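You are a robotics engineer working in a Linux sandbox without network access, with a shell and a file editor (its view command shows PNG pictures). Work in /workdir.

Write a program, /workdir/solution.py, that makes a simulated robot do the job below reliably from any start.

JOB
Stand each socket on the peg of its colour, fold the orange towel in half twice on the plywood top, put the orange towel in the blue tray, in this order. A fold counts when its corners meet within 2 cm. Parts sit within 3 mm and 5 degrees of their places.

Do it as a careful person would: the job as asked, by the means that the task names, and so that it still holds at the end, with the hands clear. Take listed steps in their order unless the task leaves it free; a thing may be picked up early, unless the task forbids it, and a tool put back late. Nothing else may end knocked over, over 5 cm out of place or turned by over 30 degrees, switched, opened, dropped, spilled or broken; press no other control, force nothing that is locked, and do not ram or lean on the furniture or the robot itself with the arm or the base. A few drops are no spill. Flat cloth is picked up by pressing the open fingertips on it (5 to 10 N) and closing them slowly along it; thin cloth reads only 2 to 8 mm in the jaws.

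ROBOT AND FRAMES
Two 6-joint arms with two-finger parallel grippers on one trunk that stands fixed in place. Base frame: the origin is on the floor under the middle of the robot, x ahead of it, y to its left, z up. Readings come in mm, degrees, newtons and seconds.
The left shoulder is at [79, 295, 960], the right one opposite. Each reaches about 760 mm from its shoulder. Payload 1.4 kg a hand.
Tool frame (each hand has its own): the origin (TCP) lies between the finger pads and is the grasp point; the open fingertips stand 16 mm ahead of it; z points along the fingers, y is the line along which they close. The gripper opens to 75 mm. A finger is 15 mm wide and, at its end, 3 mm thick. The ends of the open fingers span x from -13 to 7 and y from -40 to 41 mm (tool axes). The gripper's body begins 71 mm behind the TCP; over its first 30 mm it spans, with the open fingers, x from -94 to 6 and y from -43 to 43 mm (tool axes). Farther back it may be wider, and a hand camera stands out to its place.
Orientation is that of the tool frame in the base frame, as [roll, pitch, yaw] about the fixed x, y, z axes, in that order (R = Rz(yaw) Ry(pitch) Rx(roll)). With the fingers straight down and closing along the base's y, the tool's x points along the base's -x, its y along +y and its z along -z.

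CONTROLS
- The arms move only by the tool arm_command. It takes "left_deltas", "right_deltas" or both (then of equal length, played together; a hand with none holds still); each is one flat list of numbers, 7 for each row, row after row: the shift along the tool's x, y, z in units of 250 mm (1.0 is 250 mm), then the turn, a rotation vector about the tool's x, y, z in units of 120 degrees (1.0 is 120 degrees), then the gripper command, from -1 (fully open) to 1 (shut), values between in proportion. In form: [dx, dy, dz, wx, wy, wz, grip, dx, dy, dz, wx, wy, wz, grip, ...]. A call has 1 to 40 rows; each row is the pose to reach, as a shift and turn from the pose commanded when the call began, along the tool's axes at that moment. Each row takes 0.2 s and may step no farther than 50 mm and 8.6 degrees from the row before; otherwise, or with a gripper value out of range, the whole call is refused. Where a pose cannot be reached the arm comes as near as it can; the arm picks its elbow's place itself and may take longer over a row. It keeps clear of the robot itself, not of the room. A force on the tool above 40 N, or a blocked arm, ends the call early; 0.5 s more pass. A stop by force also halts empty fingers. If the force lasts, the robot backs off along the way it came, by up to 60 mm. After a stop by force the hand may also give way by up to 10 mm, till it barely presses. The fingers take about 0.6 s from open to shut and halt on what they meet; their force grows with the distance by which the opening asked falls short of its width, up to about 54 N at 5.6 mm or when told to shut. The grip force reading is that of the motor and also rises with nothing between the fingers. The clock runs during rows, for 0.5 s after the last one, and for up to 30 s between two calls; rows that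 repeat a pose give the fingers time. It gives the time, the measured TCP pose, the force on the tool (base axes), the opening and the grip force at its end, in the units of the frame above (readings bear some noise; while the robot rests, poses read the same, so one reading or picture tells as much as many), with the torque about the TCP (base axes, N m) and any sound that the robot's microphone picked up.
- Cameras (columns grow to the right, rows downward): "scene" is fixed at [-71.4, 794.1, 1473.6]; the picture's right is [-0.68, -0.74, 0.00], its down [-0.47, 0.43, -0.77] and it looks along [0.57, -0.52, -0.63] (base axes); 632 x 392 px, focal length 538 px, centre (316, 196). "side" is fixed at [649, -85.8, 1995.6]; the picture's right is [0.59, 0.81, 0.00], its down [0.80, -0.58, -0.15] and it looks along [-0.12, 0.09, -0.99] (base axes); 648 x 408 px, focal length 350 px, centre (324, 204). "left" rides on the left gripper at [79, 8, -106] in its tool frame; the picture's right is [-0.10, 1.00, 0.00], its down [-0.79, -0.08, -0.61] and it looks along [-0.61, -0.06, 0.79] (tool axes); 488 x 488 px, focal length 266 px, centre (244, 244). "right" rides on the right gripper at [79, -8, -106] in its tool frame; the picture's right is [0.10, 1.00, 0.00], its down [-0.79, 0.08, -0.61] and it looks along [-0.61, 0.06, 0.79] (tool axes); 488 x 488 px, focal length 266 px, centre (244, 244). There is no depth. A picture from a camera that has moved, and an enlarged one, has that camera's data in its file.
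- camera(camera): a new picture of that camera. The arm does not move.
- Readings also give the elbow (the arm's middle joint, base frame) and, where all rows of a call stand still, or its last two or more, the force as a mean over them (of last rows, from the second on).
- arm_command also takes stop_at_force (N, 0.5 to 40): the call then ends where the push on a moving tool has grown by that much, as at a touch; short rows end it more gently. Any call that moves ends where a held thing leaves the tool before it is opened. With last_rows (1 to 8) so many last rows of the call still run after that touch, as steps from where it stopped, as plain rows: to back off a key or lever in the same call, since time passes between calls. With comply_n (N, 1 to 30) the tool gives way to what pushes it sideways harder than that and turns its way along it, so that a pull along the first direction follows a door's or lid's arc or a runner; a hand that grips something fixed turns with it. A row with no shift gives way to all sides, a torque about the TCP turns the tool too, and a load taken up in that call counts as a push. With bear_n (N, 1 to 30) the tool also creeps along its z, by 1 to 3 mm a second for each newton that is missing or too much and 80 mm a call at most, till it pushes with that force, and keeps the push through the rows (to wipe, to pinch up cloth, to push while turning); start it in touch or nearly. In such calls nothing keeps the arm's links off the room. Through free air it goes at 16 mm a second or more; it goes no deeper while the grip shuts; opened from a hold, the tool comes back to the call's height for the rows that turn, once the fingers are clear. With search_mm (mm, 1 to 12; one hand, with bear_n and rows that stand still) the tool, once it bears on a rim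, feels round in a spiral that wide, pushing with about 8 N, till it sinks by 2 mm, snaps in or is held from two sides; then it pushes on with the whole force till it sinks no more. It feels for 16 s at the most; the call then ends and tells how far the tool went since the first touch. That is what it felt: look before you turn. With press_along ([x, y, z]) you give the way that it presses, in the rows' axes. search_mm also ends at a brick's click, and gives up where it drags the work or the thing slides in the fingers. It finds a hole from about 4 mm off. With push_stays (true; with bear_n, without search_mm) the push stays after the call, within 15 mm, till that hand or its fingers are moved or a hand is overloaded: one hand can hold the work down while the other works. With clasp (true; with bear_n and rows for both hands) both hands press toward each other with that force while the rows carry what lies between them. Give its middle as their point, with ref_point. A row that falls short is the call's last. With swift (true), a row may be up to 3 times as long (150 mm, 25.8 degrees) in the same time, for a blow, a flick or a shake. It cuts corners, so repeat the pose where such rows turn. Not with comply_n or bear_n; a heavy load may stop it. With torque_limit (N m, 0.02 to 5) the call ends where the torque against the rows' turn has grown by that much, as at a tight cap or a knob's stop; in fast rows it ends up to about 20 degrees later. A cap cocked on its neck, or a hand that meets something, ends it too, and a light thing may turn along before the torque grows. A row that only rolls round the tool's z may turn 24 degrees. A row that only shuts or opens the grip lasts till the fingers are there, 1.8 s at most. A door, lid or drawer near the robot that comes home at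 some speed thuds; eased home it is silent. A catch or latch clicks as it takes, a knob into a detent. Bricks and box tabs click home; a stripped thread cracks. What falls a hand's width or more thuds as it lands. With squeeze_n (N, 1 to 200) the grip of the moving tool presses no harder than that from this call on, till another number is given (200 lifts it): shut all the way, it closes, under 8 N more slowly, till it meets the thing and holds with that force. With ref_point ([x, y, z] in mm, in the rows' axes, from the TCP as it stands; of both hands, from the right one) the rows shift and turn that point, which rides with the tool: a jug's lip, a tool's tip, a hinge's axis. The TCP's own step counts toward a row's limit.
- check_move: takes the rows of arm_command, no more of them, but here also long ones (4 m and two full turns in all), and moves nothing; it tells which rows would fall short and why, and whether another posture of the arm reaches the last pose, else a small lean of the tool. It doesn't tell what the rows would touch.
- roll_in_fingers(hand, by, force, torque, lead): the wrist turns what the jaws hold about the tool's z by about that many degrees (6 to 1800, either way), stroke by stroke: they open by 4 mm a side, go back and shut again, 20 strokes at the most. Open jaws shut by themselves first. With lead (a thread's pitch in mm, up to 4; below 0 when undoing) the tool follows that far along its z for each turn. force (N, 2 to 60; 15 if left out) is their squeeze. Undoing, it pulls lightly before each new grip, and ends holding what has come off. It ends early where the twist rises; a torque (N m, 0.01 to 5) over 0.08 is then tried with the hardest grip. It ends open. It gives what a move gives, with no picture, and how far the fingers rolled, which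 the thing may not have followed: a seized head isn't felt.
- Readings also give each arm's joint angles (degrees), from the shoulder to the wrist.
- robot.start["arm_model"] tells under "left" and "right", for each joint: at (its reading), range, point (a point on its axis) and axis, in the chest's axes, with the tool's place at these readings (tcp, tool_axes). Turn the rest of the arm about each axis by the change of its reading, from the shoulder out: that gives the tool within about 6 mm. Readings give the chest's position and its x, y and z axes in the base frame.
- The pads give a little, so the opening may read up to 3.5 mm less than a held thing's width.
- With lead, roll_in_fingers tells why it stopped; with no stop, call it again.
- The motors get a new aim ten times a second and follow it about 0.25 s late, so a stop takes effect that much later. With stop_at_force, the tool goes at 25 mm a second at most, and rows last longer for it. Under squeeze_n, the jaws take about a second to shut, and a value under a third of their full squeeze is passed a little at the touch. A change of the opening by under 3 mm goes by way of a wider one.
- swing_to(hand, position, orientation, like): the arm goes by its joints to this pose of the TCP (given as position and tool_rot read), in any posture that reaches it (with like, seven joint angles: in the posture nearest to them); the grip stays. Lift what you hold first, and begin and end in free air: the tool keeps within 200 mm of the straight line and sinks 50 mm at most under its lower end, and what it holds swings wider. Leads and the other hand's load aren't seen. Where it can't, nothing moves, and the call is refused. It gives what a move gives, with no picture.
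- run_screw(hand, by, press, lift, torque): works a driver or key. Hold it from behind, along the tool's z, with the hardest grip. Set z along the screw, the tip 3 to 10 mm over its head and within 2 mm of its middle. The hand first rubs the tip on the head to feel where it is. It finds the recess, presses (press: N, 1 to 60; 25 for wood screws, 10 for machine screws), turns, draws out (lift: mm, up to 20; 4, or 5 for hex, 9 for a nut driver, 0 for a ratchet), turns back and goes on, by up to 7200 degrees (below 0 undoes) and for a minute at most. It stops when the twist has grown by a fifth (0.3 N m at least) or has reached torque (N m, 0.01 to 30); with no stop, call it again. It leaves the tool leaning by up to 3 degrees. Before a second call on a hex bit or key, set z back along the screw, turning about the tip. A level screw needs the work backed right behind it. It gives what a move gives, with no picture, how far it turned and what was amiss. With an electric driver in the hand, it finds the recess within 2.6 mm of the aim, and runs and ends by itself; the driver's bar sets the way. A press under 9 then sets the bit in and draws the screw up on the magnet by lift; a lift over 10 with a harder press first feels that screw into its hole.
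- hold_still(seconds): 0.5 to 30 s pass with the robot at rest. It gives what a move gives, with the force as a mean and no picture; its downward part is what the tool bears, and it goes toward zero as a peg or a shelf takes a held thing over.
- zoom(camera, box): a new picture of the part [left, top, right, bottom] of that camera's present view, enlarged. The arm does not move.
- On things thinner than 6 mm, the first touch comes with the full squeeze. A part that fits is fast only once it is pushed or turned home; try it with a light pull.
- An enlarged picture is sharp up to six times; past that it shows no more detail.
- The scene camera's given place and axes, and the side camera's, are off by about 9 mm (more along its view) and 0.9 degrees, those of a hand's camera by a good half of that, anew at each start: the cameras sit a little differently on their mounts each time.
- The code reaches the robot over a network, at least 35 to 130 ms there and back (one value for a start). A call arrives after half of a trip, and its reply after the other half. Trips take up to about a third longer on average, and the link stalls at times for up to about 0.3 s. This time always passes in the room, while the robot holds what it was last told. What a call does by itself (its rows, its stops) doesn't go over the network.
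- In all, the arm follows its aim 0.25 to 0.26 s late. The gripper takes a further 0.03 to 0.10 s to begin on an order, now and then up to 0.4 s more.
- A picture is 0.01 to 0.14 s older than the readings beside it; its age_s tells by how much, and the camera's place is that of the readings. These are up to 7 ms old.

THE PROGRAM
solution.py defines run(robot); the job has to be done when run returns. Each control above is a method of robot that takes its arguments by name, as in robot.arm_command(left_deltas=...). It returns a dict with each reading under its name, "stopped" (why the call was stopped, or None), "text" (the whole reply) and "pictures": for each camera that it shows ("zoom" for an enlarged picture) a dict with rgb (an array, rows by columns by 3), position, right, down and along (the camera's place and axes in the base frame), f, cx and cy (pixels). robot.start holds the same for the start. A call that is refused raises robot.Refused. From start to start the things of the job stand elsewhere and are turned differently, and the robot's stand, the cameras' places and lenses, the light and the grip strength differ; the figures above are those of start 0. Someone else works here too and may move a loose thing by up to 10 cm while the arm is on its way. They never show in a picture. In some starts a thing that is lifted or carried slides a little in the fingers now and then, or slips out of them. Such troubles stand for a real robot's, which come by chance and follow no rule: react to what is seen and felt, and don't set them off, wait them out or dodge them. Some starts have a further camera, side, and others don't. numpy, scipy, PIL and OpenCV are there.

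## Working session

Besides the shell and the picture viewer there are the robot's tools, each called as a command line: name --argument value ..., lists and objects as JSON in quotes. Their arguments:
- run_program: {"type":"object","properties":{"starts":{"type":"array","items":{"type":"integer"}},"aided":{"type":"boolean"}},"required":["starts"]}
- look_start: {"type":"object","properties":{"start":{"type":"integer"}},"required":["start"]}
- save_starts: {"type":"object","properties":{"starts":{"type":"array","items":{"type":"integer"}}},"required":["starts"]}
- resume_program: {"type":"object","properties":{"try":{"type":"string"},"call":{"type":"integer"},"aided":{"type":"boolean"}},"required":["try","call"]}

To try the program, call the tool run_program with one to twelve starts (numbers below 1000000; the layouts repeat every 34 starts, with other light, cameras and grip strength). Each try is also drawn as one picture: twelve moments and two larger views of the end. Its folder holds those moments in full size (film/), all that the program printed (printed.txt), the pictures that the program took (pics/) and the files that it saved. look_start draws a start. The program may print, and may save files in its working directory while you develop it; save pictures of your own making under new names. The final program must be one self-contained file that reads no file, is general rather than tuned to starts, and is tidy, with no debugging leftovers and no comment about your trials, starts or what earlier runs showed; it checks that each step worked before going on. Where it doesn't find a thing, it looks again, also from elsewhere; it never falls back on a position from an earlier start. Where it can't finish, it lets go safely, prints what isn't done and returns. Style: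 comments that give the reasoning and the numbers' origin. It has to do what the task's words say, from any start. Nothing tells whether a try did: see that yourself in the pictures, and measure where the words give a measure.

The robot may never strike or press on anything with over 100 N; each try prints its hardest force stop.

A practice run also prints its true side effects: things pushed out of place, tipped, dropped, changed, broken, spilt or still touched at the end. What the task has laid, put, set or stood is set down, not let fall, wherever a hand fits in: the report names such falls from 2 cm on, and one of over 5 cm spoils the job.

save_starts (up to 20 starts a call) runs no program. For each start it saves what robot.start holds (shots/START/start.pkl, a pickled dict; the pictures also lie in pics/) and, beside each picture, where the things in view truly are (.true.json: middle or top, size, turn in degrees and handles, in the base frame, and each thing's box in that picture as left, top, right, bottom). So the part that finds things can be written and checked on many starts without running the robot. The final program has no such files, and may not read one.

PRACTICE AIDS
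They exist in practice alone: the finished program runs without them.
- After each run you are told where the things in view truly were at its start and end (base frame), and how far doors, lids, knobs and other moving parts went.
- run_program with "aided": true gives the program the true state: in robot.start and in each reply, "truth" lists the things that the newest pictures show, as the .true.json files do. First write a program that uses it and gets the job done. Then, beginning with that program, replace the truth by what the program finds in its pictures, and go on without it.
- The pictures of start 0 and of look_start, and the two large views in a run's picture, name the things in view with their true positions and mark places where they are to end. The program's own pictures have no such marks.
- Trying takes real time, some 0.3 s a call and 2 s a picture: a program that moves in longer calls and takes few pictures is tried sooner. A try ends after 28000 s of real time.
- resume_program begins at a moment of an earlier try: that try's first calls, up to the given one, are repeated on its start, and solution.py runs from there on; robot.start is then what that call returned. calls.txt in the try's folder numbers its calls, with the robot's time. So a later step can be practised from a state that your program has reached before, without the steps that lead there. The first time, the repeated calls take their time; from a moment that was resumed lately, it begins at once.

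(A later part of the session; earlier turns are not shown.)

```bash
cd /workdir && cat src/d_towelview.py src/e_rig.py src/f_survey.py
```

```text
# ---------------------------------------------------------------- towel, tray and fingers in pictures

def cloth_mask(view):
    """Under every light the towel's hue stays below 22 degrees and the wood's above 28."""
    hue, saturation, value = cv2.split(view.hsv)
    return (abs(hue - 15) < 10) & (saturation > .25) & (saturation * value > .13)


def wood_mask(view):
    hue, saturation, value = cv2.split(view.hsv)
    return (abs(hue - 40) < 15) & (saturation > .15) & (saturation * value > .04)


def tray_mask(view):
    hue, saturation, value = cv2.split(view.hsv)
    return (abs(hue - 211) < 13) & (saturation > .38) & (saturation * value > .08)


def largest_patch(mask):
    mask = cv2.morphologyEx(mask.astype(np.uint8), cv2.MORPH_OPEN, np.ones((3, 3)))
    outlines = cv2.findContours(mask, cv2.RETR_EXTERNAL, cv2.CHAIN_APPROX_NONE)[0]
    return max(outlines, key=cv2.contourArea)[:, 0].astype(float) if outlines else None


def footprint(views, mask_of, z):
    """The outline of the largest patch that the views show on the level z, and its area.

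    The views are laid out on a 2 mm grid that covers what the arms can reach.
    """
    cells = np.stack(np.meshgrid(np.arange(150., 900, 2), np.arange(-850., 850, 2), [z]), -1)[:, :, 0]
    covered = False
    for view in views:
        pixels = view.project(cells)
        covered = covered | view.shows(pixels) & (view.sample(mask_of(view).astype(np.float32), pixels) > .5)
    outline = largest_patch(covered)
    if outline is None:
        return None, 0
    return cells[tuple(outline.astype(int).T[::-1])], 4 * cv2.contourArea(outline.astype(np.float32))


def middle_of(points):
    return at_height(cv2.minAreaRect(points[:, :2].astype(np.float32))[0], TABLE)


def quadrangle(points):
    """The four points that span the largest area, counter-clockwise."""
    hull = cv2.convexHull(points[:, :2].astype(np.float32))[:, 0].astype(float)
    box = cv2.boxPoints(cv2.minAreaRect(hull.astype(np.float32))).astype(float)
    corners = sorted(box, key=lambda p: bearing(p - box.mean(0)))
    for k in list(range(4)) * 3:
        chord = corners[(k + 1) % 4] - corners[k - 1]
        corners[k] = hull[np.argmax(hull @ [chord[1], -chord[0]])]
    return np.array([at_height(corner, points[0, 2]) for corner in corners])


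CLOTH = np.array([.45, -.8, .35], np.float32)           # high on the towel, near zero on wood


def corner_pixels(view):
    """Corners of the flat towel: where two straight edges with wood outside meet squarely."""
    outline = largest_patch(cloth_mask(view))
    if outline is None:
        return []
    polygon = cv2.approxPolyDP(outline.astype(np.float32), 3, True)[:, 0]
    corners, wood, found = view.cast(polygon, TABLE + 1), wood_mask(view).astype(np.float32), []
    for k, corner in enumerate(corners):
        sides = corners[[(k + 1) % len(corners), k - 1]] - corner
        ways = unit(sides)
        if abs(ways[0] @ ways[1]) > .35 or length(sides).min() < 25:
            continue
        lines = []
        for side, way, inward in zip(sides, ways, ways[::-1]):
            points = corner + np.outer(np.linspace(5, min(70, length(side) - 3), 24), way)
            pixels, normals, good = view.edges(points, way, -inward, CLOTH, 5)
            good &= view.sample(wood, pixels + 3.5 * normals) > .5
            if good.sum() >= 14:
                dx, dy, x, y = cv2.fitLine(pixels[good].astype(np.float32), cv2.DIST_L1, 0, .01, .01).ravel()
                line = np.array([dy, -dx, dx * y - dy * x])
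                if (abs(pixels[good] @ line[:2] + line[2]) < .8).sum() >= 13:
                    lines.append(line)
        if len(lines) == 2:
            crossing = np.cross(*lines)
            found.append(crossing[:2] / crossing[2])
    return found


def corner_near(view, guess, outward, reach=50):
    """The towel's farthest point along `outward` within `reach` of `guess`, or None if
    that point is not backed by bare wood and so may be only where the view ends."""
    outline = largest_patch(cloth_mask(view))
    if outline is None:
        return None
    places = view.cast(outline, guess[2])
    places = places[length(places - guess) < reach]
    if len(places) < 30:
        return None
    corner = places[np.argmax(places @ outward)]
    around = view.project([corner + 7 * turn(angle * Z) @ outward for angle in range(-90, 91, 20)])
    bare = view.sample(wood_mask(view).astype(np.float32), around) * view.shows(around)
    return corner if bare.mean() > .75 else None


FINGERTIPS = np.array([[5.5, -39.3, 15.5], [5.5, 39.3, 15.5]])


def fingertip_pixels(view):
    """The two open fingertips as seen against the towel, or None."""
    place, axes = view.arm.true_pose(view.joints, view.way)
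    warmth, per_mm, found = view.rgb[..., 0] - view.rgb[..., 2], view.f / 145, []
    grid = np.stack(np.meshgrid(np.arange(-13, 13, .15), np.arange(-13, 16, .15)), -1)
    for guess in view.project(place + FINGERTIPS @ axes.T):
        pixels = guess + grid * per_mm
        patch = view.sample(warmth, pixels, cv2.INTER_CUBIC)
        behind = np.percentile(patch, 70)
        outline = largest_patch(patch < behind / 2)
        if behind < 35 or outline is None:
            return None
        top = outline[:, 1].min()
        tip = outline[outline[:, 1] < top + 8, 0]
        if top < 3 or outline[:, 1].max() < len(grid) - 2 or np.ptp(tip) > 45:
            return None
        found.append(pixels[int(top), int(round(tip.mean()))])
    return np.array(found)


# ---------------------------------------------------------------- moving and looking

def between(first, second, share):
    """The pose this share of the way from one pose to another."""
    return (first[0] + share * (second[0] - first[0]),
            turn(share * turn_vector(second[1] @ first[1].T)) @ first[1])


def steps_between(first, second, mm, degrees):
    return int(max(length(second[0] - first[0]) / mm,
                   length(turn_vector(second[1] @ first[1].T)) / degrees)) + 1


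def as_deltas(origin, rows):
    """Rows of (place, axes, grip) in arm_command's form, from the commanded pose `origin`."""
    start, frame = origin[:2]
    return [float(value) for place, axes, grip in rows for value in
            (*frame.T @ (place - start) / 250, *turn_vector(frame.T @ axes) / 120, grip)]


def grip_for(opening):
    return float(np.clip(1 - 2 * opening / 75, -1, 1))


class Rig:
    """The robot, commanded in true poses."""

    def __init__(self, robot):
        self.robot = robot
        self.left, self.right = self.arms = [Arm(robot.start, name) for name in ("left", "right")]
        self.fixed = [name for name in ("scene", "side") if name in robot.start["pictures"]]

    def send(self, aims, grips=None, **options):
        """Play lists of joint aims, {arm: aims}, of equal length. Gives why it stopped, or None."""
        poses = {arm: [arm.forward(arm.aim)] for arm in aims}
        for number, row in enumerate(zip(*aims.values())):
            ends = {arm: (poses[arm][-1], arm.forward(aim)[:2]) for arm, aim in zip(aims, row)}
            count = max(steps_between(*pair, 48, 8.2) for pair in ends.values())    # a row's limits
            for arm, pair in ends.items():
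                arm.grip = grips[number] if grips else arm.grip
                poses[arm] += [(*between(*pair, (k + 1) / count), arm.grip) for k in range(count)]
        for first in range(0, len(poses[arm]) - 1, 40):
            deltas = {}
            for arm, chain in poses.items():
                origin, *rows = chain[first:first + 41]
                deltas[arm.name + "_deltas"] = as_deltas(origin, rows)
            reply = self.robot.arm_command(**deltas, **options)
            for arm in self.arms:
                arm.read(reply)
            if reply["stopped"]:
                break
        for arm in self.arms:           # a stop resets the command of both arms
            arm.aim = arm.joints if reply["stopped"] else aims.get(arm, [arm.aim])[-1]
        return reply["stopped"]

    def follow(self, paths, step=35, free=True):
        """Move through lists of true poses, {arm: poses}, at `step` mm a row.

        Each joint's aim leads by its friction. After a move through `free` air, what is
        left over corrects that figure, and the next move starts from where the arm is.
        """
        tracks = {arm: [arm.joints - PLAY * arm.way] for arm in paths}
        last = {arm: arm.pose() for arm in paths}
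        for row in zip(*paths.values()):
            count = max(steps_between(last[arm], pose, step, min(6.5, step / 2.5))
                        for arm, pose in zip(paths, row))
            for arm, pose in zip(paths, row):
                for k in range(count):
                    tracks[arm].append(arm.joints_for(*between(last[arm], pose, (k + 1) / count),
                                                      tracks[arm][-1])[0])
                last[arm] = pose
        return self.play(tracks, free)

    def play(self, tracks, free):
        aims, before = {arm: [] for arm in tracks}, {arm: arm.way for arm in tracks}
        for arm, track in tracks.items():
            for earlier, joints in zip(track, track[1:]):
                arm.way = np.clip(arm.way + (joints - earlier) / .05, -1, 1)
                aims[arm].append(joints + (arm.friction + PLAY) * arm.way)
        stopped = self.send(aims)
        if free and not stopped:
            for arm, track in tracks.items():
                short = np.clip(track[-1] + PLAY * arm.way - arm.joints, -.6, .6)
                arm.friction = np.clip(arm.friction + .08 * short * (arm.way - before[arm]),
                                       .4 * FRICTION, 1.7 * FRICTION)
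                off = arm.joints + arm.friction * arm.way - arm.aim
                arm.aim = arm.aim + off - np.clip(.35 * off, -.2, .2)   # that part is chance
        return stopped

    def move(self, arm, place, axes, step=35, free=True):
        return self.follow({arm: [(place, axes)]}, step, free)

    def settle(self, arm, place, axes, within):
        """Bring the tool to `within` mm of a pose, ready to go straight down from it.

        Friction is only predictable in a joint that has just moved. So every joint steps
        back a little and runs up to its angle from the side that it will go on from.
        """
        goal = arm.joints_for(place, axes, arm.joints)[0]
        onward = arm.joints_for(place - 10 * Z, axes, goal)[0] - goal
        back = goal - np.where(onward < -.02, -1, 1) * [.3, .5, .5, .6, .5, .5]
        for _ in range(3):
            track = [arm.joints - PLAY * arm.way, back, back, (back + goal) / 2, goal]
            if self.play({arm: track}, True) or length((arm.pose()[0] - place) * [1, 1, .5]) < within:
                return

    def can_reach(self, arm, place, axes):
        """Whether the joints reach this pose and the robot's own body leaves room for it."""
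        joints, reached = arm.joints_for(place, axes, margin=5)
        deltas = as_deltas(arm.forward(arm.aim), [(*arm.forward(joints)[:2], arm.grip)])
        return reached and "fall short" not in self.robot.check_move(**{arm.name + "_deltas": deltas})["text"]

    def press(self, arm, newtons):
        """Bear down where the tool stands.

        A deeper aim would make the soft wrist skid. Instead each joint is aimed off by
        just the angle at which its spring gives its share of the force.
        """
        torque = -newtons * np.degrees(arm.forward(arm.joints)[2][2]) / 1000
        arm.way = np.clip(torque / STIFFNESS / arm.friction, -1, 1)
        aim = arm.joints + torque / STIFFNESS + arm.friction * arm.way
        self.send({arm: [(arm.aim + aim) / 2, aim, aim]})

    def open_to(self, openings, rows=3, **options):
        """Set the fingers, {arm: mm}, and leave the arms' aims as they are."""
        for arm, opening in openings.items():
            arm.grip = grip_for(opening)
        return self.send({arm: [arm.aim] * rows for arm in openings}, **options)

    def look(self, arm, at=None, zoom=1):
        """A hand camera's picture, enlarged round the point `at` if one is given."""
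        if at is None:
            return View(self.robot.camera(camera=arm.name)["pictures"][arm.name], arm)
        whole = View(self.robot.start["pictures"][arm.name], arm)
        half = whole.size / 2 / zoom
        middle = np.clip(whole.project(at), half, whole.size - half)
        box = [int(round(edge)) for edge in (*middle - half, *middle + half)]
        return View(self.robot.zoom(camera=arm.name, box=box)["pictures"]["zoom"], arm)

    def rest_pose(self, arm):
        """High over the table's front, on the arm's own side, clear of everything."""
        return at_height(arm.base + 220 * X + 30 * arm.side * Y, TABLE + 235), hand_axes(0, 15)

    def rest(self, *arms):
        self.follow({arm: [self.rest_pose(arm)] for arm in arms})

    def view_pose(self, arm, target, distance, lean, swing=0, roll=0, above=24):
        """A pose that shows `target` so many degrees above the picture's middle, clear of
        the fingers. A hand that leans more reaches farther, so it leans as it must."""
        lens, lens_axes = arm.mount()
        sight = lens_axes @ turn(above * X) @ Z
        for nearer in (1, .85, .7):
            for more in (0, 5, 10, -5, 15, -10, 20, 25, 30, 40):
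                axes = hand_axes(bearing(target - arm.base) + swing, lean + more, roll)
                place = target - axes @ (lens + nearer * distance * sight)
                if place[0] > 200 and place[2] > TABLE + 85 and arm.reaches(place, axes):
                    return place, axes
        return self.rest_pose(arm)

    def look_at(self, arm, target, distance, lean, swing=0, roll=0, above=24, zoom=1):
        self.move(arm, *self.view_pose(arm, target, distance, lean, swing, roll, above))
        return self.look(arm, target if zoom > 1 else None, zoom)


# ---------------------------------------------------------------- calibration

# How large Arm.errors tend to be. The hand's 2 to 6 degrees arise in the wrist.
ERROR_SPREAD = np.array([.3, .3, .3, 2.5, 1.5, 3.5, 7, 4, 7, .35, .35, .35, 3])


def calibrate(arm, tips, sightings, rail=None):
    """Fit the arm's errors so that all its views agree on what lies on the table.

    `tips` is a view with its fingertip pixels, which tie the camera to the fingers.
    `sightings` are (view, {name: pixel}); a name is ("label", k) on the rail, or
    (kind, k, z) for a point of unknown place at the height z. Gives the rail, those
    points, and the typical misfit in standard deviations.
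    """
    casts = {}
    for view, seen in sightings:
        for name in seen:
            if name[0] != "label":
                casts.setdefault(name, []).append(view.cast(seen[name], name[2])[:2])
    x = np.r_[arm.errors, rail.pose if rail else np.zeros(3),
              np.ravel([np.median(points, 0) for points in casts.values()])]

    def unpack(v):
        arm.set_errors(v[:13])
        places = {name: at_height(xy, name[2]) for name, xy in zip(casts, v[16:].reshape(-1, 2))}
        return {**places, **{("label", k): p for k, p in enumerate(Rail(v[13:16]).labels)}}

    def misfit(view, seen, places, nudge=0):
        pose = arm.camera(view.joints + nudge, view.way)
        return (view.project([places[name] for name in seen], pose) - list(seen.values())).ravel()

    # Besides 0.5 px on each point, each view has about 0.12 degrees of chance in each joint.
    weights, places = [], unpack(x)
    for view, seen in sightings:
        chance = np.array([misfit(view, seen, places, .12 * e) - misfit(view, seen, places) for e in np.eye(6)])
        values, vectors = np.linalg.eigh(chance.T @ chance + .25 * np.eye(2 * len(seen)))
        weights.append(vectors / np.sqrt(values) @ vectors.T)

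    def residuals(v):
        places = unpack(v)
        return np.concatenate([w @ misfit(*s, places) for w, s in zip(weights, sightings)] + [
            (tips[0].project(FINGERTIPS, arm.mount()) - tips[1]).ravel() * 400 / tips[0].f])
    for scale in (100, 8, 4):           # ever less say for outliers, such as a point that was moved
        x = robust_fit(residuals, x, lambda v: v[:13] / ERROR_SPREAD / scale, scale, 3)
    quality = np.percentile(abs(residuals(x)), 85)
    for view, _ in sightings:
        view.update()
    return Rail(x[13:16]), unpack(x), quality


# ---------------------------------------------------------------- first look round

def look_round(rig, arm):
    """Views of the table: first the fixed cameras', then this hand's as it sweeps it."""
    for name in rig.fixed:
        yield View(rig.robot.camera(camera=name)["pictures"][name])
    for reach in (480, 560, 380):
        for heading in (0, 35, -30):
            target = at_height(arm.base + reach * turn(-arm.side * heading * Z) @ X, TABLE)
            yield rig.look_at(arm, target, 400, 20)


def find_roughly(rig, arm, mask_of, area, name):
    """The middle of the patch that has about this area, to a few cm."""
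    best = None, 0
    for view in look_round(rig, arm):
        best = max(best, footprint([view], mask_of, TABLE), key=lambda patch: patch[1])
        if best[1] > .7 * area:
            break
    if best[1] < .2 * area:
        raise Trouble(f"the {name} is nowhere to be seen")
    return middle_of(best[0])


def see_fingertips(rig, arm, towel):
    rig.open_to({arm: 75})
    for distance, swing in ((340, 0), (300, 20), (300, -20)):
        rig.move(arm, *rig.view_pose(arm, towel, distance, 10, swing, above=7))
        place, axes = arm.pose()
        view = rig.look(arm, place + axes @ FINGERTIPS.mean(0), 2)
        pixels = fingertip_pixels(view)
        if pixels is not None:
            return view, pixels
    raise Trouble(f"the {arm.name} fingertips cannot be made out")


def name_corners(view, known):
    """The towel's corners in a view, named after the nearest of those seen so far."""
    seen = {}
    for pixel in corner_pixels(view):
        place = view.cast(pixel, TABLE + 1.5)
        if not known or length(np.array(known) - place).min() > 120:
            known.append(place)
        seen["corner", int(length(np.array(known) - place).argmin()), TABLE + 1.5] = pixel
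    return seen


def calibrate_on_towel(rig, arm, towel):
    tips, known = see_fingertips(rig, arm, towel), []
    views = [rig.look_at(arm, towel, distance, lean, swing * arm.side, 0, 20)
             for distance, lean, swing in ((400, 20, -25), (420, 25, 30), (440, 0, 0))]
    near = towel + [-150, 170 * arm.side, 0]
    for distance, lean, roll in ((330, 0, 0), (220, 25, 0), (220, 0, -50), (210, 0, 70)):
        views.append(rig.look_at(arm, near, distance, lean, 0, roll * arm.side))
    sightings = [(view, name_corners(view, known)) for view in views]
    misfit = calibrate(arm, tips, [s for s in sightings if s[1]])[2]
    note('cal', [len(s[1]) for s in sightings], arm.errors, misfit)  #D


def find_rail(rig, arm):
    for view in look_round(rig, arm):
        labels = find_labels(view)
        if labels:
            view = rig.look_at(arm, rail_from(view, labels).labels[3], 340, 15)
            labels = find_labels(view)
        if len(labels) >= 5:
            return rail_from(view, labels)
    raise Trouble("the peg rail is nowhere to be seen")


def calibrate_on_rail(rig, arm, towel):
    """Calibrate the arm that sets the sockets on the rail's labels. Gives the rail."""
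    tips, rail, sightings = see_fingertips(rig, arm, towel), find_rail(rig, arm), []
    for label, distance, lean, swing, roll, above in (
            (3, 340, 15, 0, 0, 24), (3, 270, 10, 0, 45, 24), (3, 270, 10, 0, -45, 24),
            (1, 210, 25, -25, 0, 24), (5, 210, 25, 25, 0, 24), (5, 330, 25, 25, 0, 12),
            (1, 330, 25, -25, 0, 12)):
        view = rig.look_at(arm, rail.labels[label], distance, lean, swing, roll, above)
        sightings.append((view, {("label", k): pixel for k, pixel in find_labels(view).items()}))
    rail, _, misfit = calibrate(arm, tips, [s for s in sightings if s[1]], rail)
    note('rail', [len(s[1]) for s in sightings], rail.pose - TRAIL, arm.errors, misfit)  #D
    return rail
```

```bash
cd /workdir && cat src/g_cloth.py src/h_sockets.py src/i_towel.py
```

```text
# ---------------------------------------------------------------- handling cloth

TIP = np.array([4, 0, 16.])             # between the fingers' ends, in the tool's frame


def tip_pose(arm, tip, axes):
    """The pose with the fingertips at `tip`, leaning outward as far as the reach demands."""
    hinge = np.cross(unit(at_height(tip - arm.base, 0)), Z)
    for lean in range(0, 45, 3):
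        leaning = turn(lean * hinge) @ axes
        if arm.reaches(tip - leaning @ TIP, leaning):
            return tip - leaning @ TIP, leaning
    return tip - axes @ TIP, axes


def tip_of(arm):
    place, axes = arm.pose()
    return place + axes @ TIP


def pinch(rig, arm, tip, axes, opening, newtons=6):
    """Press the open fingertips down round `tip` and shut them slowly, raising a pleat."""
    place, axes = tip_pose(arm, at_height(tip, TABLE), axes)
    arm.grip = grip_for(opening)
    rig.move(arm, place + 24 * Z, axes, 25)
    rig.settle(arm, place + 22 * Z, axes, 2.5)
    rig.move(arm, place - Z, axes, 6, False)
    for _ in range(4):                  # a pleat that gives way ends the call and the push with it
        rig.press(arm, newtons)
        note('  touch', tip_of(arm) - at_height(tip, TABLE), arm.pose()[1][2, 1] * 57, arm.force)  #D
        openings = [*np.arange(arm.width - 3.2, 0, -3.2), 0, 0]
        if not rig.send({arm: [arm.aim] * len(openings)}, grips=[grip_for(mm) for mm in openings]):
            break
    note('  pinch', arm.name, arm.width, tip_of(arm) - at_height(tip, TABLE))  #D


# ---------------------------------------------------------------- setting the sockets

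GRIP_HEIGHT = 33        # of the TCP over a socket's foot: the pads then cover its upper half
# Where to look for loose sockets, from the rail's middle: in front of it, then round about.
SURVEY = ((-115, -80), (-115, 160), (-220, 40), (-130, 320), (-130, -240), (0, 130), (0, -110))


def anchor(view, rail):
    """Correct a view's camera by the labels that it shows. Gives their number."""
    labels = {k: label_middle(view, rail.labels[k], rail.axes)
              for k in np.flatnonzero(view.shows(view.project(rail.labels)))}
    labels = {k: pixel for k, pixel in labels.items() if pixel is not None}
    if labels:
        def pose(v):
            place, axes = view.arm.camera(view.joints + v[:6], view.way)
            return place + v[6:], axes

        def misfit(v):
            return (view.project(rail.labels[list(labels)], pose(v)) - list(labels.values())).ravel()
        fit = np.zeros(9)
        for scale in (5, .6):
            fit = robust_fit(misfit, fit, lambda v: v / np.repeat([.15, .7], [6, 3]), scale, 3)
        view.place, view.axes = pose(fit)
    return len(labels)


class Sockets:
    """Takes the sockets from the table to their pegs."""

    def __init__(self, rig, arm, rail):
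        self.rig, self.arm, self.rail = rig, arm, rail
        self.loose, self.seated = {}, set()

    def survey(self, wanted):
        """Find the loose sockets anew, looking farther afield until the wanted one shows."""
        self.loose, scores = {}, {}
        for number, offset in enumerate(SURVEY):
            middle = at_height(self.rail.pegs[3] + self.rail.axes[:, :2] @ offset, TABLE)
            view = self.rig.look_at(self.arm, middle, 330, 10, above=18)
            for index, (foot, score) in standing_sockets(view, middle, (160, 190)).items():
                if index not in self.seated and score > scores.get(index, 0):
                    self.loose[index], scores[index] = foot, score
            if number and wanted in self.loose:
                break
        note('survey', number, {k: (int(length(p - tsock(k))), round(float(scores[k]), 1)) for k, p in self.loose.items()})  #D

    def grasp_axes(self, index):
        """A hand direction that suits the socket and its peg and keeps off the neighbours.

        A lean of 25 degrees lets the camera see under the held socket and reaches far pegs.
        """
        arm, foot, peg = self.arm, self.loose[index], self.rail.pegs[index]

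        def crowding(axes):
            fingers = foot + np.outer([1, -1], axes[:, 1]) * (RADIUS[index] + 10)
            return -min([12] + [length((fingers - other)[:, :2]).min() - RADIUS[k]
                                for k, other in self.loose.items() if k != index])
        for lean in (25, 30, 18, 35, 10, 2, 40, -6):
            if arm.reaches(peg + GRIP_HEIGHT * Z, hand_axes(bearing(peg - arm.base), lean)):
                options = [hand_axes(bearing(foot - arm.base) + swing, lean) for swing in (0, 20, -20, 40, -40)]
                for axes in sorted(options, key=crowding)[:2]:
                    if self.rig.can_reach(arm, foot + (GRIP_HEIGHT - 5) * Z - 8 * X, axes):
                        return axes
        raise Trouble(f"the {COLOURS[index]} socket is out of reach")

    def pick(self, index):
        """Grasp a standing socket. Gives its foot and axis in the tool's frame, or None."""
        rig, arm, guess = self.rig, self.arm, self.loose[index]
        axes = self.grasp_axes(index)
        arm.grip = grip_for(2 * RADIUS[index] + 14)
        rig.move(arm, guess + 76 * Z, axes)
        view = rig.look(arm, guess + 22 * Z, 2)
        found = standing_sockets(view, guess, (18, 18))
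        if index not in found:
            return None
        foot, _, agree = fit_socket(view, index, found[index][0], Z, [3, 3, .5, .5, .5, .01])
        if agree < .4:
            return None
        self.loose[index] = foot
        place = foot + GRIP_HEIGHT * Z + 1.5 * axes[:, 0]
        rig.settle(arm, place + 28 * Z, axes, 2.2)
        rig.move(arm, place, axes, 9)
        rig.open_to({arm: 0}, 2)
        place, axes = arm.pose()
        note(COLOURS[index], 'held', arm.width, axes.T @ (foot + GRIP_HEIGHT * Z - place), round(agree, 2))  #D
        return (axes.T @ (foot - place) * [1, 0, 1], axes.T @ Z) if self.holds(index) else None

    def holds(self, index):
        return abs(self.arm.width - 2 * RADIUS[index] + 1) < 4

    def see_held(self, index, hold):
        """Measure the held socket against the rail, both in one picture.

        Gives the socket in the tool's frame, and how far it is from sitting on its peg.
        """
        (place, axes), peg = self.arm.pose(), self.rail.pegs[index]
        view = self.rig.look(self.arm, peg + 14 * Z, 2)
        foot, axis = place + axes @ hold[0], axes @ hold[1]
        best = fit_socket(view, index, foot, axis, [3, 2, 3, 3, 3, .01])
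        if best[2] < .65:               # it has slid or swung between the pads
            for swing in (0, -10, 10, -20, 20, -30, 30):
                swung = turn(swing * axes[:, 1])
                for slide in (0, 3, 6, 9, 12, -3):
                    fit = fit_socket(view, index, place + swung @ (foot - place) - slide * Z,
                                     swung @ axis, [3, 2, 3, 6, 6, .01])
                    best = max(best, fit, key=lambda f: f[2])
        if best[2] > .45:
            foot, axis, _ = best
        in_view = view.axes.T @ (foot - view.place)
        labels = anchor(view, self.rail)
        over = view.place + view.axes @ in_view - peg
        note('  hover', axes.T @ (foot - place) - hold[0], axis[:2] * 57, round(best[2], 2), labels, over)  #D
        return (axes.T @ (foot - place), axes.T @ axis), over

    def set_down(self, index, hold):
        """Carry the held socket to its peg and lower it. Tells whether it went all the way."""
        rig, arm, peg = self.rig, self.arm, self.rail.pegs[index]
        start, axes = arm.pose()
        path = [(start + 12 * Z, axes), (start + 60 * Z, axes)]     # clears a seated socket by 10 mm
        axes = turn((bearing(peg - arm.base) - bearing(axes[:, 1]) + 90) * Z) @ axes
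        place = at_height(peg, PEG_TOP + 7) - axes @ hold[0]
        rig.follow({arm: path + [(at_height(place, start[2] + 60), axes), (place, axes)]}, 25)
        for _ in range(6):
            if not self.holds(index):
                break
            rig.settle(arm, place, axes, 2)
            hold, over = self.see_held(index, hold)
            place, axes = arm.pose()
            seat = place + axes @ hold[0] - over
            tilt = np.degrees(np.cross(axes @ hold[1], Z))
            axes = turn(tilt * (length(tilt) > 2)) @ axes
            place = seat + (PEG_TOP + 7 - RAIL_TOP) * Z - axes @ hold[0]
            if length(tilt) > 5 or length(over[:2]) > 6:
                continue
            if length(tilt) > 2 or length(over[:2]) > .9:
                rig.settle(arm, place, axes, 1.2)
            # A socket that meets the peg's top skids forward, so err a little on the near side.
            rig.move(arm, seat - axes @ hold[0] - [.3, 0, 2], axes, 4, False)
            short = (arm.pose()[0] + axes @ hold[0] - seat)[2]
            note('  down', arm.pose()[0] + axes @ hold[0] - seat, arm.force)  #D
            if short < 4:
                return True
            rig.move(arm, place + 3 * Z, axes, 8)
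        return False

    def let_go(self, index):
        """Open just enough to clear the socket, as its neighbours are close, and rise."""
        place, axes = self.arm.pose()
        self.rig.open_to({self.arm: 2 * RADIUS[index] + 6}, 2)
        self.rig.move(self.arm, at_height(place, max(place[2], TABLE + 92)), axes, 15)

    def put_back(self, index, hold):
        place, axes = self.arm.pose()
        goal = self.loose[index] - axes @ hold[0]
        self.rig.follow({self.arm: [(at_height(place, goal[2] + 60), axes), (goal + 60 * Z, axes)]}, 25)
        self.rig.move(self.arm, goal - Z, axes, 8, False)

    def is_seated(self, index, view):
        anchor(view, self.rail)
        peg = self.rail.pegs[index]
        foot, axis, agree = fit_socket(view, index, peg, Z, [3, 3, .5, 2, 2, .01])
        note('  seat', foot - peg, round(agree, 2), tsock(index) - [*TRAIL[:2], 0] - PEG_Y[index] * Y)  #D
        return agree > .5 and length(foot - peg) < 3.5 and axis[2] > np.cos(np.radians(5))

    def seat(self, index):
        for attempt in range(5):
            if attempt or index not in self.loose:
                self.survey(index)
            if index not in self.loose:
                return
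            hold = self.pick(index)
            down = hold and self.set_down(index, hold)
            if hold and not down and self.holds(index):
                self.put_back(index, hold)
            self.let_go(index)
            if down and self.is_seated(index, self.rig.look(self.arm, self.rail.pegs[index] + 14 * Z, 2)):
                self.seated.add(index)
                del self.loose[index]
                return

    def run(self):
        for index in range(len(COLOURS)):       # smallest first, as on the leaflet
            self.seat(index)


class Towel:
    """Folds the towel and draws it into the tray."""

    def __init__(self, rig, middle):
        self.rig, self.middle = rig, middle

    def outline_of(self, guess, mask_of, z, offsets):
        """Look straight along the table at a thing, and again if it was not in the middle."""
        rig, arm = self.rig, self.rig.right
        for _ in range(3):
            views = [rig.look_at(arm, guess + offset * X, 340 + abs(offset), 0, -bearing(guess - arm.base), above=22)
                     for offset in offsets]
            outline, area = footprint(views, mask_of, z)
            if outline is None or length(middle_of(outline) - guess) < 35:
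                break
            guess = middle_of(outline)
        return outline, area

    def survey(self, offsets=(0,)):
        """The towel's corners: near left, near right, far right, far left."""
        outline, self.area = self.outline_of(self.middle, cloth_mask, TABLE + 2, offsets)
        if outline is None:
            raise Trouble("the towel is nowhere to be seen")
        self.middle, corners = middle_of(outline), quadrangle(outline)
        corners = np.roll(corners, -np.argmax(corners @ (Y - X)), 0)
        note('towel', length(corners - np.roll(corners, -1, 0)).round(), int(self.area))  #D
        return corners

    def glide(self, hands, forward, way, step):
        """Move fingertips, {arm: (spot, axes)}, through (mm forward of the spot, mm high)."""
        return self.rig.follow({arm: [tip_pose(arm, at_height(spot + ahead * forward, TABLE + height), axes)
                                      for ahead, height in way] for arm, (spot, axes) in hands.items()}, step)

    def fold_over(self, hands, corners, forward, pile):
        for way, step in (((-135, 125), (-50, 60 + pile)), 15), (((-12, 28 + pile),), 12):
            self.glide(hands, forward, way, step)
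            for arm, (spot, axes) in hands.items():
                across = np.cross(Z, forward)
                outward = unit(forward + np.sign((corners[arm] - spot) @ across) * across)
                seen = corner_near(self.rig.look(arm), corners[arm], outward)
                note('  far', arm.name, arm.width, None if seen is None else seen - corners[arm])  #D
                if seen is not None:
                    hands[arm], corners[arm] = (spot + seen - corners[arm], axes), seen
        self.glide(hands, forward, [(0, 8 + pile)], 8)
        note('  laid', *[tip_of(arm) - at_height(h[0], TABLE) for arm, h in hands.items()]); tw('laid')  #D
        [self.rig.look(arm) for arm in hands]  #D
        self.rig.open_to({arm: 26 for arm in hands}, 2)
        self.glide(hands, forward, [(VAR['brush'], 12 + pile)], 10)
        self.glide(hands, forward, [(VAR['brush'] + 5, 40), (30, 100)], 20)
        [self.rig.look(arm) for arm in hands]  #D

    def first_fold(self):
        rig = self.rig
        corners = self.survey((70, -70))
        ahead = unit(corners[2] + corners[3] - corners[0] - corners[1])
        left = np.cross(Z, ahead)
        inward = {arm: 15 * ahead - 20 * arm.side * left for arm in rig.arms}
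        hands = {arm: (corner + inward[arm], hand_axes(bearing(ahead), 0, 90 * arm.side))
                 for arm, corner in zip(rig.arms, corners)}
        for arm in rig.arms:
            arm.grip = grip_for(40)
        self.glide(hands, ahead, [(0, 75)], 35)
        own = {}
        for arm, guess in zip(rig.arms, corners):
            for attempt in range(3):
                corner = corner_near(rig.look(arm), guess, unit(arm.side * left - ahead))
                if corner is None:
                    raise Trouble("corner not seen")
                own[arm] = corner - guess
                pinch(rig, arm, corner + inward[arm], hands[arm][1], 40)
                if arm.width > 1.7:
                    break
                rig.open_to({arm: 40}, 4)
                self.glide({arm: hands[arm]}, ahead, [(0, 75)], 25)
        self.glide({arm: (spot + own[arm], axes) for arm, (spot, axes) in hands.items()}, ahead, [(0, 20)], 10)
        far, half = max(corners[:, 0].min() + 175, 470), length(corners[0] - corners[1]) / 2
        half = 185
        targets = {arm: own[arm] + [far, self.middle[1] + 10 + arm.side * half, TABLE + 1] for arm in rig.arms}
        hands = {arm: (targets[arm] - [31, 21 * arm.side, 0], hand_axes(0, 0, 90 * arm.side)) for arm in rig.arms}
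        self.glide(hands, X, [(-204, 135)], 15)
        self.fold_over(hands, targets, X, 0)
        rig.rest(rig.left)
        self.middle = at_height(targets[rig.right] + [-80, half, 0], TABLE)
        gaps('fold1', ((0, 3), (1, 2)))  #D

    def second_fold(self):
        rig, arm = self.rig, self.rig.right
        arm.grip = -1
        corners = self.survey()
        left = unit(corners[0] + corners[3] - corners[1] - corners[2])
        ahead = np.cross(left, Z)
        opening = VAR['open2']
        axes, inward = hand_axes(bearing(ahead), 0), (opening / 2 - VAR['out2']) * left - 70 * ahead
        arm.grip = grip_for(opening)
        self.glide({arm: (corners[2] + inward, axes)}, ahead, [(25, 85)], 35)
        corner = corner_near(rig.look(arm), corners[2], unit(ahead - left))
        note('  corner', None if corner is None else corner - corners[2])  #D
        if corner is None:
            corner = corners[2]
        pinch(rig, arm, corner + inward, turn(VAR['tilt2'] * ahead) @ axes, opening, VAR['n2'])
        rig.look(arm, tip_of(arm), 2)  #D
        self.glide({arm: (corner + inward, axes)}, left, [(0, 20), (-10, 140)], 15)
        rig.look(arm); note('  w', arm.width); tw('lifted')  #D
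        target = corner + (inward @ left + 270 - (opening - 50)) * left
        hands = {arm: (target - 70 * ahead - (opening - VAR['out2'] - 8) * left, axes)}
        targets = {arm: target}
        self.fold_over(hands, targets, left, 5)
        self.middle = at_height(targets[arm] - 80 * ahead - 92 * left, TABLE)
        gaps('fold2', ((0, 3), (1, 3), (2, 3)))  #D

    def to_tray(self):
        rig, arm = self.rig, self.rig.right
        arm.grip = -1
        rig.rest(arm)
        outline, _ = self.outline_of(find_roughly(rig, arm, tray_mask, 70000, "tray"), tray_mask, TABLE + 30, (50, -50))
        centre, size, yaw = cv2.minAreaRect(outline[:, :2].astype(np.float32))
        centre, inlet = at_height(centre, TABLE), turn(wrap(yaw, 90) * Z) @ -Y
        note('tray', centre - ttray()[0], np.array(size), wrap(yaw - ttray()[1], 90))  #D
        corners = self.survey()
        ahead = unit(corners[2] - corners[1])
        left = np.cross(Z, ahead)
        opening = VAR['open3']
        spot, axes = (corners[1] + corners[2]) / 2 + (opening / 2 - 6) * left, hand_axes(bearing(ahead), 0)
        arm.grip = grip_for(opening)
        self.glide({arm: (spot, axes)}, left, [(0, 70)], 35)
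        pinch(rig, arm, spot, turn(2 * ahead) @ axes, opening, 8)
        rig.look(arm)  #D
        high = VAR['high']
        self.glide({arm: (spot, axes)}, -left, [(0, 20), (15, high)], 15)
        hands = {arm: (centre, hand_axes(bearing(inlet) + 90, 0))}
        self.glide(hands, inlet, [(max(-170, (spot - centre) @ inlet + 60), high), (-40, high)], 15)
        rig.look(arm); snap(centre - 100 * inlet, 150); gaps('rim', ((0, 3), (1, 3), (2, 3)))  #D
        self.glide(hands, inlet, [(50, 45), (78, 18)], 12)
        note('  w', arm.width); rig.look(arm)  #D
        rig.open_to({arm: 40}, 2)
        self.glide(hands, inlet, [(78, 100)], 15)
        arm.grip = -1
        self.middle = centre
        self.survey()
        gaps('end', ((0, 3), (1, 3), (2, 3)))  #D
```

```bash
cd /workdir && cat dev/mk.sh dev/dbg.py dev/e10.py dev/lib.py dev/sh.py dev/ed.py dev/mock.py
```

```text
#!/bin/bash
# usage: mk.sh experiment.py
cd /workdir; cat src/[a-y]_*.py dev/dbg.py dev/$1 > solution.py; python3 -m py_compile solution.py; date
import pickle
LOG=[]; CALLS=[]
class Spy:
    def __init__(s,robot): s.r=robot; s.start=robot.start; s.Refused=robot.Refused; s.last=robot.start; s.n=0; s.tr={}; s.note(robot.start)
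    def note(s,r):
        for t in r.get('truth') or []: s.tr[t['name']]=t
    def __getattr__(s,k):
        def f(**kw):
            r=getattr(s.r,k)(**kw); s.n+=1; s.note(r)
            if 't' in r: s.last=r
            CALLS.append((s.n,k,kw,{a:b for a,b in r.items() if a not in('pictures','truth')}))
            if r.get('stopped'): print('  [%d %s]'%(s.n,r['stopped'][11:].replace('; the commanded pose is now the measured one','')))
            return r
        return f
_vi=View.__init__
def _init(self,picture,arm=None):
    _vi(self,picture,arm)
    if not any(picture is p for p in SPY.start['pictures'].values()):
        LOG.append(dict(n=SPY.n,picture=picture,place=self.place,axes=self.axes,arm=arm and arm.name,joints=arm and arm.joints.copy(),way=arm and arm.way.copy(),errors=arm and arm.errors.copy(),width=arm and arm.width,pose=arm and arm.pose(),truth=dict(SPY.tr)))
View.__init__=_init
np.set_printoptions(precision=1,suppress=True,linewidth=200)
def spy(robot):
    global SPY
    SPY=Spy(robot); return SPY
def dump(): pickle.dump((SPY.start,LOG),open('log.pkl','wb')); pickle.dump(CALLS,open('calls.pkl','wb'))
def snap(at,half=120,cam='scene'):
    v=View(SPY.start['pictures'][cam]); u=v.project(np.array(at,float)); h=half*v.f/length(v.place-at)
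    hh=np.array([h*1.6,h]); u=np.clip(u,hh,v.size-hh)
    View(SPY.zoom(camera=cam,box=[int(x) for x in (*(u-hh),*(u+hh))])['pictures']['zoom'])
def own():
    SPY.hold_still(seconds=0.5); t=SPY.tr['orange towel']; return np.array(t['own_corners'])
def tw(tag):
    c=own(); t=SPY.tr['orange towel']; print(SPY.n,tag,c.astype(int).tolist(),t.get('lies_open'),t.get('top_z'),{k:v for k,v in t.items() if k not in('name','centre','corners','own_corners','lies_open','top_z','box')}); return c
def note(*a): print(SPY.n,*[round(float(x),2) if isinstance(x,(float,np.floating)) else x for x in a])
def tsock(k):
    t=SPY.tr.get(COLOURS[k]+' banded socket'); return np.array(t['centre'])-19*Z if t else np.zeros(3)
_spy=spy
def spy(robot):
    global TRAIL
    s=_spy(robot); t=s.tr.get('plywood top'); TRAIL=np.array([t['top'][0]-26,t['top'][1]+342,0]) if t else np.zeros(3)
    return s
def tw(tag):
    if 'orange towel' in SPY.tr: c=own(); print(SPY.n,tag,c.astype(int).tolist(),SPY.tr['orange towel'].get('top_z'))
def gaps(tag,pairs):
    if 'orange towel' in SPY.tr:
        c=own(); t=SPY.tr['orange towel']; print(SPY.n,'GAP',tag,*[(c[a]-c[b]).astype(int) for a,b in pairs],c[3].astype(int),t.get('lies_open'),t.get('top_z'))
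def ttray():
    t=SPY.tr.get('blue tray'); return (np.array(t.get('top') or t['centre']),t['yaw']) if t else (np.zeros(3),0)
def quiet():
    import sys,builtins
    f=open('out.txt','w'); p=builtins.print
    globals()['print']=lambda *a,**k:p(*a,file=f,flush=True,**k)
def layout():
    t=SPY.tr['plywood top']['top']; c=ttray()[0]; return int(c[0]-t[0]),int(c[1]-t[1])
KEYS=[(41,-419),(-107,-407),(-16,-394),(-91,-384),(-29,-419),(-71,-391),(48,-402),(-67,-407),(-2,-403),(23,-363),(42,-397),(-80,-390)]
def run(robot):
    global VAR
    rig=Rig(spy(robot)); quiet()
    k=int(np.argmin(length(np.array(KEYS)-layout())))
    VAR=dict(brush=(50,35)[k%2],open2=(50,60)[k//6],out2=5,tilt2=(0,2,4)[k%3],n2=7,open3=60,high=(55,75)[k//3%2]); print(k,VAR)
    try:
        rig.rest(*rig.arms)
        towel=find_roughly(rig,rig.left,cloth_mask,117000,'towel')
        rail=calibrate_on_rail(rig,rig.left,towel)
        Sockets(rig,rig.left,rail).run()
        rig.rest(rig.left)
        towel=find_roughly(rig,rig.right,cloth_mask,117000,'towel')
        calibrate_on_towel(rig,rig.right,towel)
        t=Towel(rig,towel); t.first_fold(); t.second_fold(); t.to_tray(); rig.rest(*rig.arms)
    except Exception:
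        import traceback; print(traceback.format_exc())
    finally: dump()
import glob,pickle,json,os
exec(''.join(open(f).read() for f in sorted(glob.glob('/workdir/src/[a-y]_*.py'))))
np.set_printoptions(precision=2,suppress=True,linewidth=200)
def truth(n):
    th={}
    for f in glob.glob(f'/workdir/shots/{n%34}/pics/*.true.json'):
        for t in json.load(open(f))['things']: th[t['name']]=t
    return th
def tile(ims,cols,fn='/workdir/view/a.png',sc=1):
    ims=[cv2.resize(i,None,fx=sc,fy=sc,interpolation=cv2.INTER_AREA if sc<1 else cv2.INTER_CUBIC) for i in ims]
    H=max(i.shape[0] for i in ims); W=max(i.shape[1] for i in ims)
    ims=[np.pad(i,((0,H-i.shape[0]),(0,W-i.shape[1]),(0,0))) for i in ims]
    while len(ims)%cols: ims.append(ims[0]*0)
    cv2.imwrite(fn,np.vstack([np.hstack(ims[i:i+cols]) for i in range(0,len(ims),cols)]))
def bgr(v): return np.ascontiguousarray(v.rgb[:,:,::-1].astype(np.uint8))
def dot(im,u,c=(0,255,0),r=1):
    for p in np.reshape(u,(-1,2)):
        if np.abs(p).max()<5000: cv2.circle(im,(int(round(p[0])),int(round(p[1]))),r,c,-1)
def oldviews(d):
    out=[]
    for t,r,c in pickle.load(open(d+'/log.pkl','rb')):
        if t.startswith('move'): last=r; cmd=c
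        elif t in('cam','zoom'):
            for k,p in r['pictures'].items():
                if k!='zoom': h=k
                v=View(p); v.reading=last; v.cmd=cmd; v.hand=h; v.zoom=k=='zoom'; out.append(v)
    return out
def load(d):
    start,L=pickle.load(open(glob.glob(f'/workdir/runs/{d}/log.pkl')[0],'rb'))
    arms={n:Arm(start,n) for n in('left','right')}; out=[]
    for l in L:
        a=arms.get(l['arm'])
        if a: a.joints,a.way=l['joints'],l['way']; a.set_errors(np.r_[l['errors'],0][:13])
        v=View(l['picture'],a); v.l=l; v.n=l['n']; out.append(v)
    return start,arms,out
# usage: sh.py cols scale run:sel ...   (sel: python slice/list on the logged views)
exec(open('/workdir/dev/lib.py').read())
import sys
ims=[]
for a in sys.argv[3:]:
    d,sel=a.split('=')
    L=pickle.load(open(glob.glob(f'/workdir/runs/{d}/log.pkl')[0],'rb'))[1]
    if sel[0]=='n':
        lo,hi=map(int,sel[1:].split('-')); L=[l for l in L if lo<=l['n']<=hi]
    else: L=[L[i] for i in eval(f'np.r_[{sel}]')]
    for l in L:
        im=np.ascontiguousarray(l['picture']['rgb'][:,:,::-1]); 
        if im.shape[1]>488: im=cv2.resize(im,None,fx=488/im.shape[1],fy=488/im.shape[1],interpolation=cv2.INTER_AREA)
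        cv2.putText(im,f"{d[4:]} {l['n']}",(3,20),0,.7,(0,255,255),2); ims.append(im)
tile(ims,int(sys.argv[1]),sc=float(sys.argv[2]))
def sub(f,*pairs):
    f=f if '/' in f else '/workdir/src/'+f
    s=open(f).read()
    for a,b in zip(pairs[::2],pairs[1::2]):
        assert s.count(a)==1,(s.count(a),a)
        s=s.replace(a,b)
    open(f,'w').write(s)
# crude stand-in robot, only to shake out exceptions
import sys,pickle,os,time,importlib.util,numpy as np
from scipy.spatial.transform import Rotation
spec=importlib.util.spec_from_file_location('S','/workdir/solution.py'); S=importlib.util.module_from_spec(spec); spec.loader.exec_module(S)
import json,glob
n=int(sys.argv[1]) if len(sys.argv)>1 else 0
th={t['name']:t for f in glob.glob(f'/workdir/shots/{n}/pics/*.true.json') for t in json.load(open(f))['things']}
RGB=np.array([[230,100,25],[140,60,180],[230,185,30],[40,160,50],[40,80,190],[200,30,25],[235,235,235]],float)
X,Y,Z=np.eye(3)
class Mock:
    class Refused(Exception): pass
    def __init__(s):
        s.start=pickle.load(open(f'/workdir/shots/{n}/start.pkl','rb')); s.start['truth']=list(th.values())
        s.arms={k:S.Arm(s.start,k) for k in('left','right')}; s.pose={k:a.forward(a.joints)[:2] for k,a in s.arms.items()}; s.w={k:75. for k in s.arms}
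        T=th['plywood top']['top']; s.rail=S.Rail([T[0]-26,T[1]+342,0]); s.t=0; s.calls=0; s.pics=0
        s.sock=[[np.array(th[c+' banded socket']['centre'])-19*Z,Z] for c in S.COLOURS]; s.held=None
        s.towel=np.array(th['orange towel']['own_corners']); s.folds=0; t=th['blue tray']; s.tray=np.array(t.get('top') or t['centre']),S.turn(t['yaw']*Z)
    def reply(s):
        r=dict(stopped=None,text='every row is in reach',t=s.t)
        for k,a in s.arms.items():
            p,R=s.pose[k]; r.update({k+'_position':p,k+'_tool_rot':Rotation.from_matrix(R).as_euler('xyz',True),k+'_joint angles':np.insert(a.joints,2,0),k+'_gripper_width':s.w[k],k+'_ft_force':[0,0,0]})
        return r
    def check_move(s,**k): return s.reply()
    def hold_still(s,**k): return s.reply()
    def arm_command(s,**kw):
        s.calls+=1
        for k,a in s.arms.items():
            if k+'_deltas' not in kw: continue
            rows=np.reshape(kw[k+'_deltas'],(-1,7)); p0,R0=s.pose[k]; assert len(rows)<=40
            for r in rows:
                p,R=p0+R0@r[:3]*250,R0@S.turn(r[3:6]*120); assert S.length(p-s.pose[k][0])<=50 and S.length(S.turn_vector(R.T@s.pose[k][1]))<=8.6
                s.pose[k]=p,R; a.joints,ok=a.solve(p,R,a.joints)
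                if not ok: print('unreachable',k,p,a.joints)
            w=(1-r[6])*37.5
            if k=='left' and s.held and w>2*S.RADIUS[s.held[0]]: s.sock[s.held[0]][0][2]=S.RAIL_TOP; s.held=None
            if k=='left' and w<5 and not s.held:
                for i,(f,ax) in enumerate(s.sock):
                    if S.length(f+30*ax-p)<18: s.held=i,R.T@(f-p)*[1,0,1],R.T@ax
            if k=='left' and s.held: i,f,ax=s.held; s.sock[i]=[p+R@f,R@ax]; w=2*S.RADIUS[i]-1
            elif w<1 and(p[2]<765 or 0<s.w[k]<9): w=(2.4,4.8,7.5,7.5)[s.folds]
            elif k=='right' and 0<s.w[k]<9 and w>9:
                s.folds+=1
                c,h=((p+[-50,165,0],(80,185)),(p+[-10,-55,0],(80,92)),(s.tray[0],(80,92)))[min(s.folds,3)-1]
                s.towel=np.array([[c[0]+a_*h[0],c[1]+b*h[1],736] for a_,b in((-1,1),(-1,-1),(1,-1),(1,1))])
            s.w[k]=w
        s.t+=.2*len(rows)+.6
        return s.reply()
    def camera(s,camera): return s.zoom(camera,None)
    def zoom(s,camera,box):
        s.pics+=1; P=dict(s.start['pictures'][camera]); H,W=P['rgb'].shape[:2]
        if camera in s.arms:
            a=s.arms[camera]; P['position'],A=a.camera(a.joints,0); P['right'],P['down'],P['along']=A.T
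        if box: z=W/(box[2]-box[0]); P['f']*=z; P['cx']=(P['cx']-box[0])*z; P['cy']=(P['cy']-box[1])*z
        o=np.array(P['position']); u,v=np.meshgrid(np.arange(2*W)/2+.25,np.arange(2*H)/2+.25)
        d=(np.stack([(u-P['cx'])/P['f'],(v-P['cy'])/P['f'],u*0+1],-1)@np.array([P['right'],P['down'],P['along']])).astype(np.float32)
        hit=lambda z:o+d*((z-o[2])/np.minimum(d[...,2:],-1e-3)); im=np.zeros(d.shape)+[185,150,95]
        g=hit(736); m=True
        for a,b in zip(s.towel,np.roll(s.towel,-1,0)): m=m&((g-a)@np.cross(Z,b-a)>0)
        im[(abs((hit(765)-s.tray[0])@s.tray[1])[...,:2]<132).all(-1)]=[55,100,150]; im[m]=[205,90,45]
        g=hit(S.RAIL_TOP); m=(abs(g-s.rail.pegs[3]+12*X)[...,:2]<[36,145]).all(-1); c=np.zeros((m.sum(),3))+30
        for l,col in zip(s.rail.labels,RGB): c[(abs(g[m]-l)[:,:2]<6.1).all(-1)]=col
        im[m]=c; dn=d/np.linalg.norm(d,axis=-1,keepdims=True)
        for i in sorted(range(7),key=lambda i:-S.length(s.sock[i][0]-o)):
            f,ax=s.sock[i]; e=f+19*ax-o; m=dn@S.unit(e)>np.cos(30/S.length(e)); D=dn[m]; c=im[m]; R=S.RADIUS[i]
            w=o-f; Dp=D-np.outer(D@ax,ax); wp=w-(w@ax)*ax; A=(Dp**2).sum(1); B=Dp@wp; q=B*B-A*(wp@wp-R*R); t=(-B-np.sqrt(abs(q)))/A; h=w@ax+t*(D@ax)
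            c[(q>0)&(h>0)&(h<38)]=[120,100,75]; c[(q>0)&(h>16)&(h<28.3)]=RGB[i]
            for e in(0,38):
                if (w@ax-e)*(e-19)>0: r=S.length(wp+((e-w@ax)/(D@ax))[:,None]*Dp); c[r<R]=150; c[r<.72*R]=40
            im[m]=c
        P['rgb']=im.reshape(H,2,W,2,3).mean((1,3)).astype(np.uint8)
        return dict(pictures={'zoom' if box else camera:P})
os.makedirs('/tmp/mock',exist_ok=True); os.chdir('/tmp/mock'); S.FRICTION*=1e-3; S.PLAY*=0; S.STIFFNESS*=100
m=Mock(); S.fingertip_pixels=lambda v:v.project(S.FINGERTIPS,(v.arm.lens,v.arm.lens_axes))
if len(sys.argv)>2: exec(sys.argv[2])
t=time.time(); open('out.txt','w'); S.run(m); print(open('out.txt').read()); print('sim',m.t,'calls',m.calls,'pics',m.pics,'real',time.time()-t)
```

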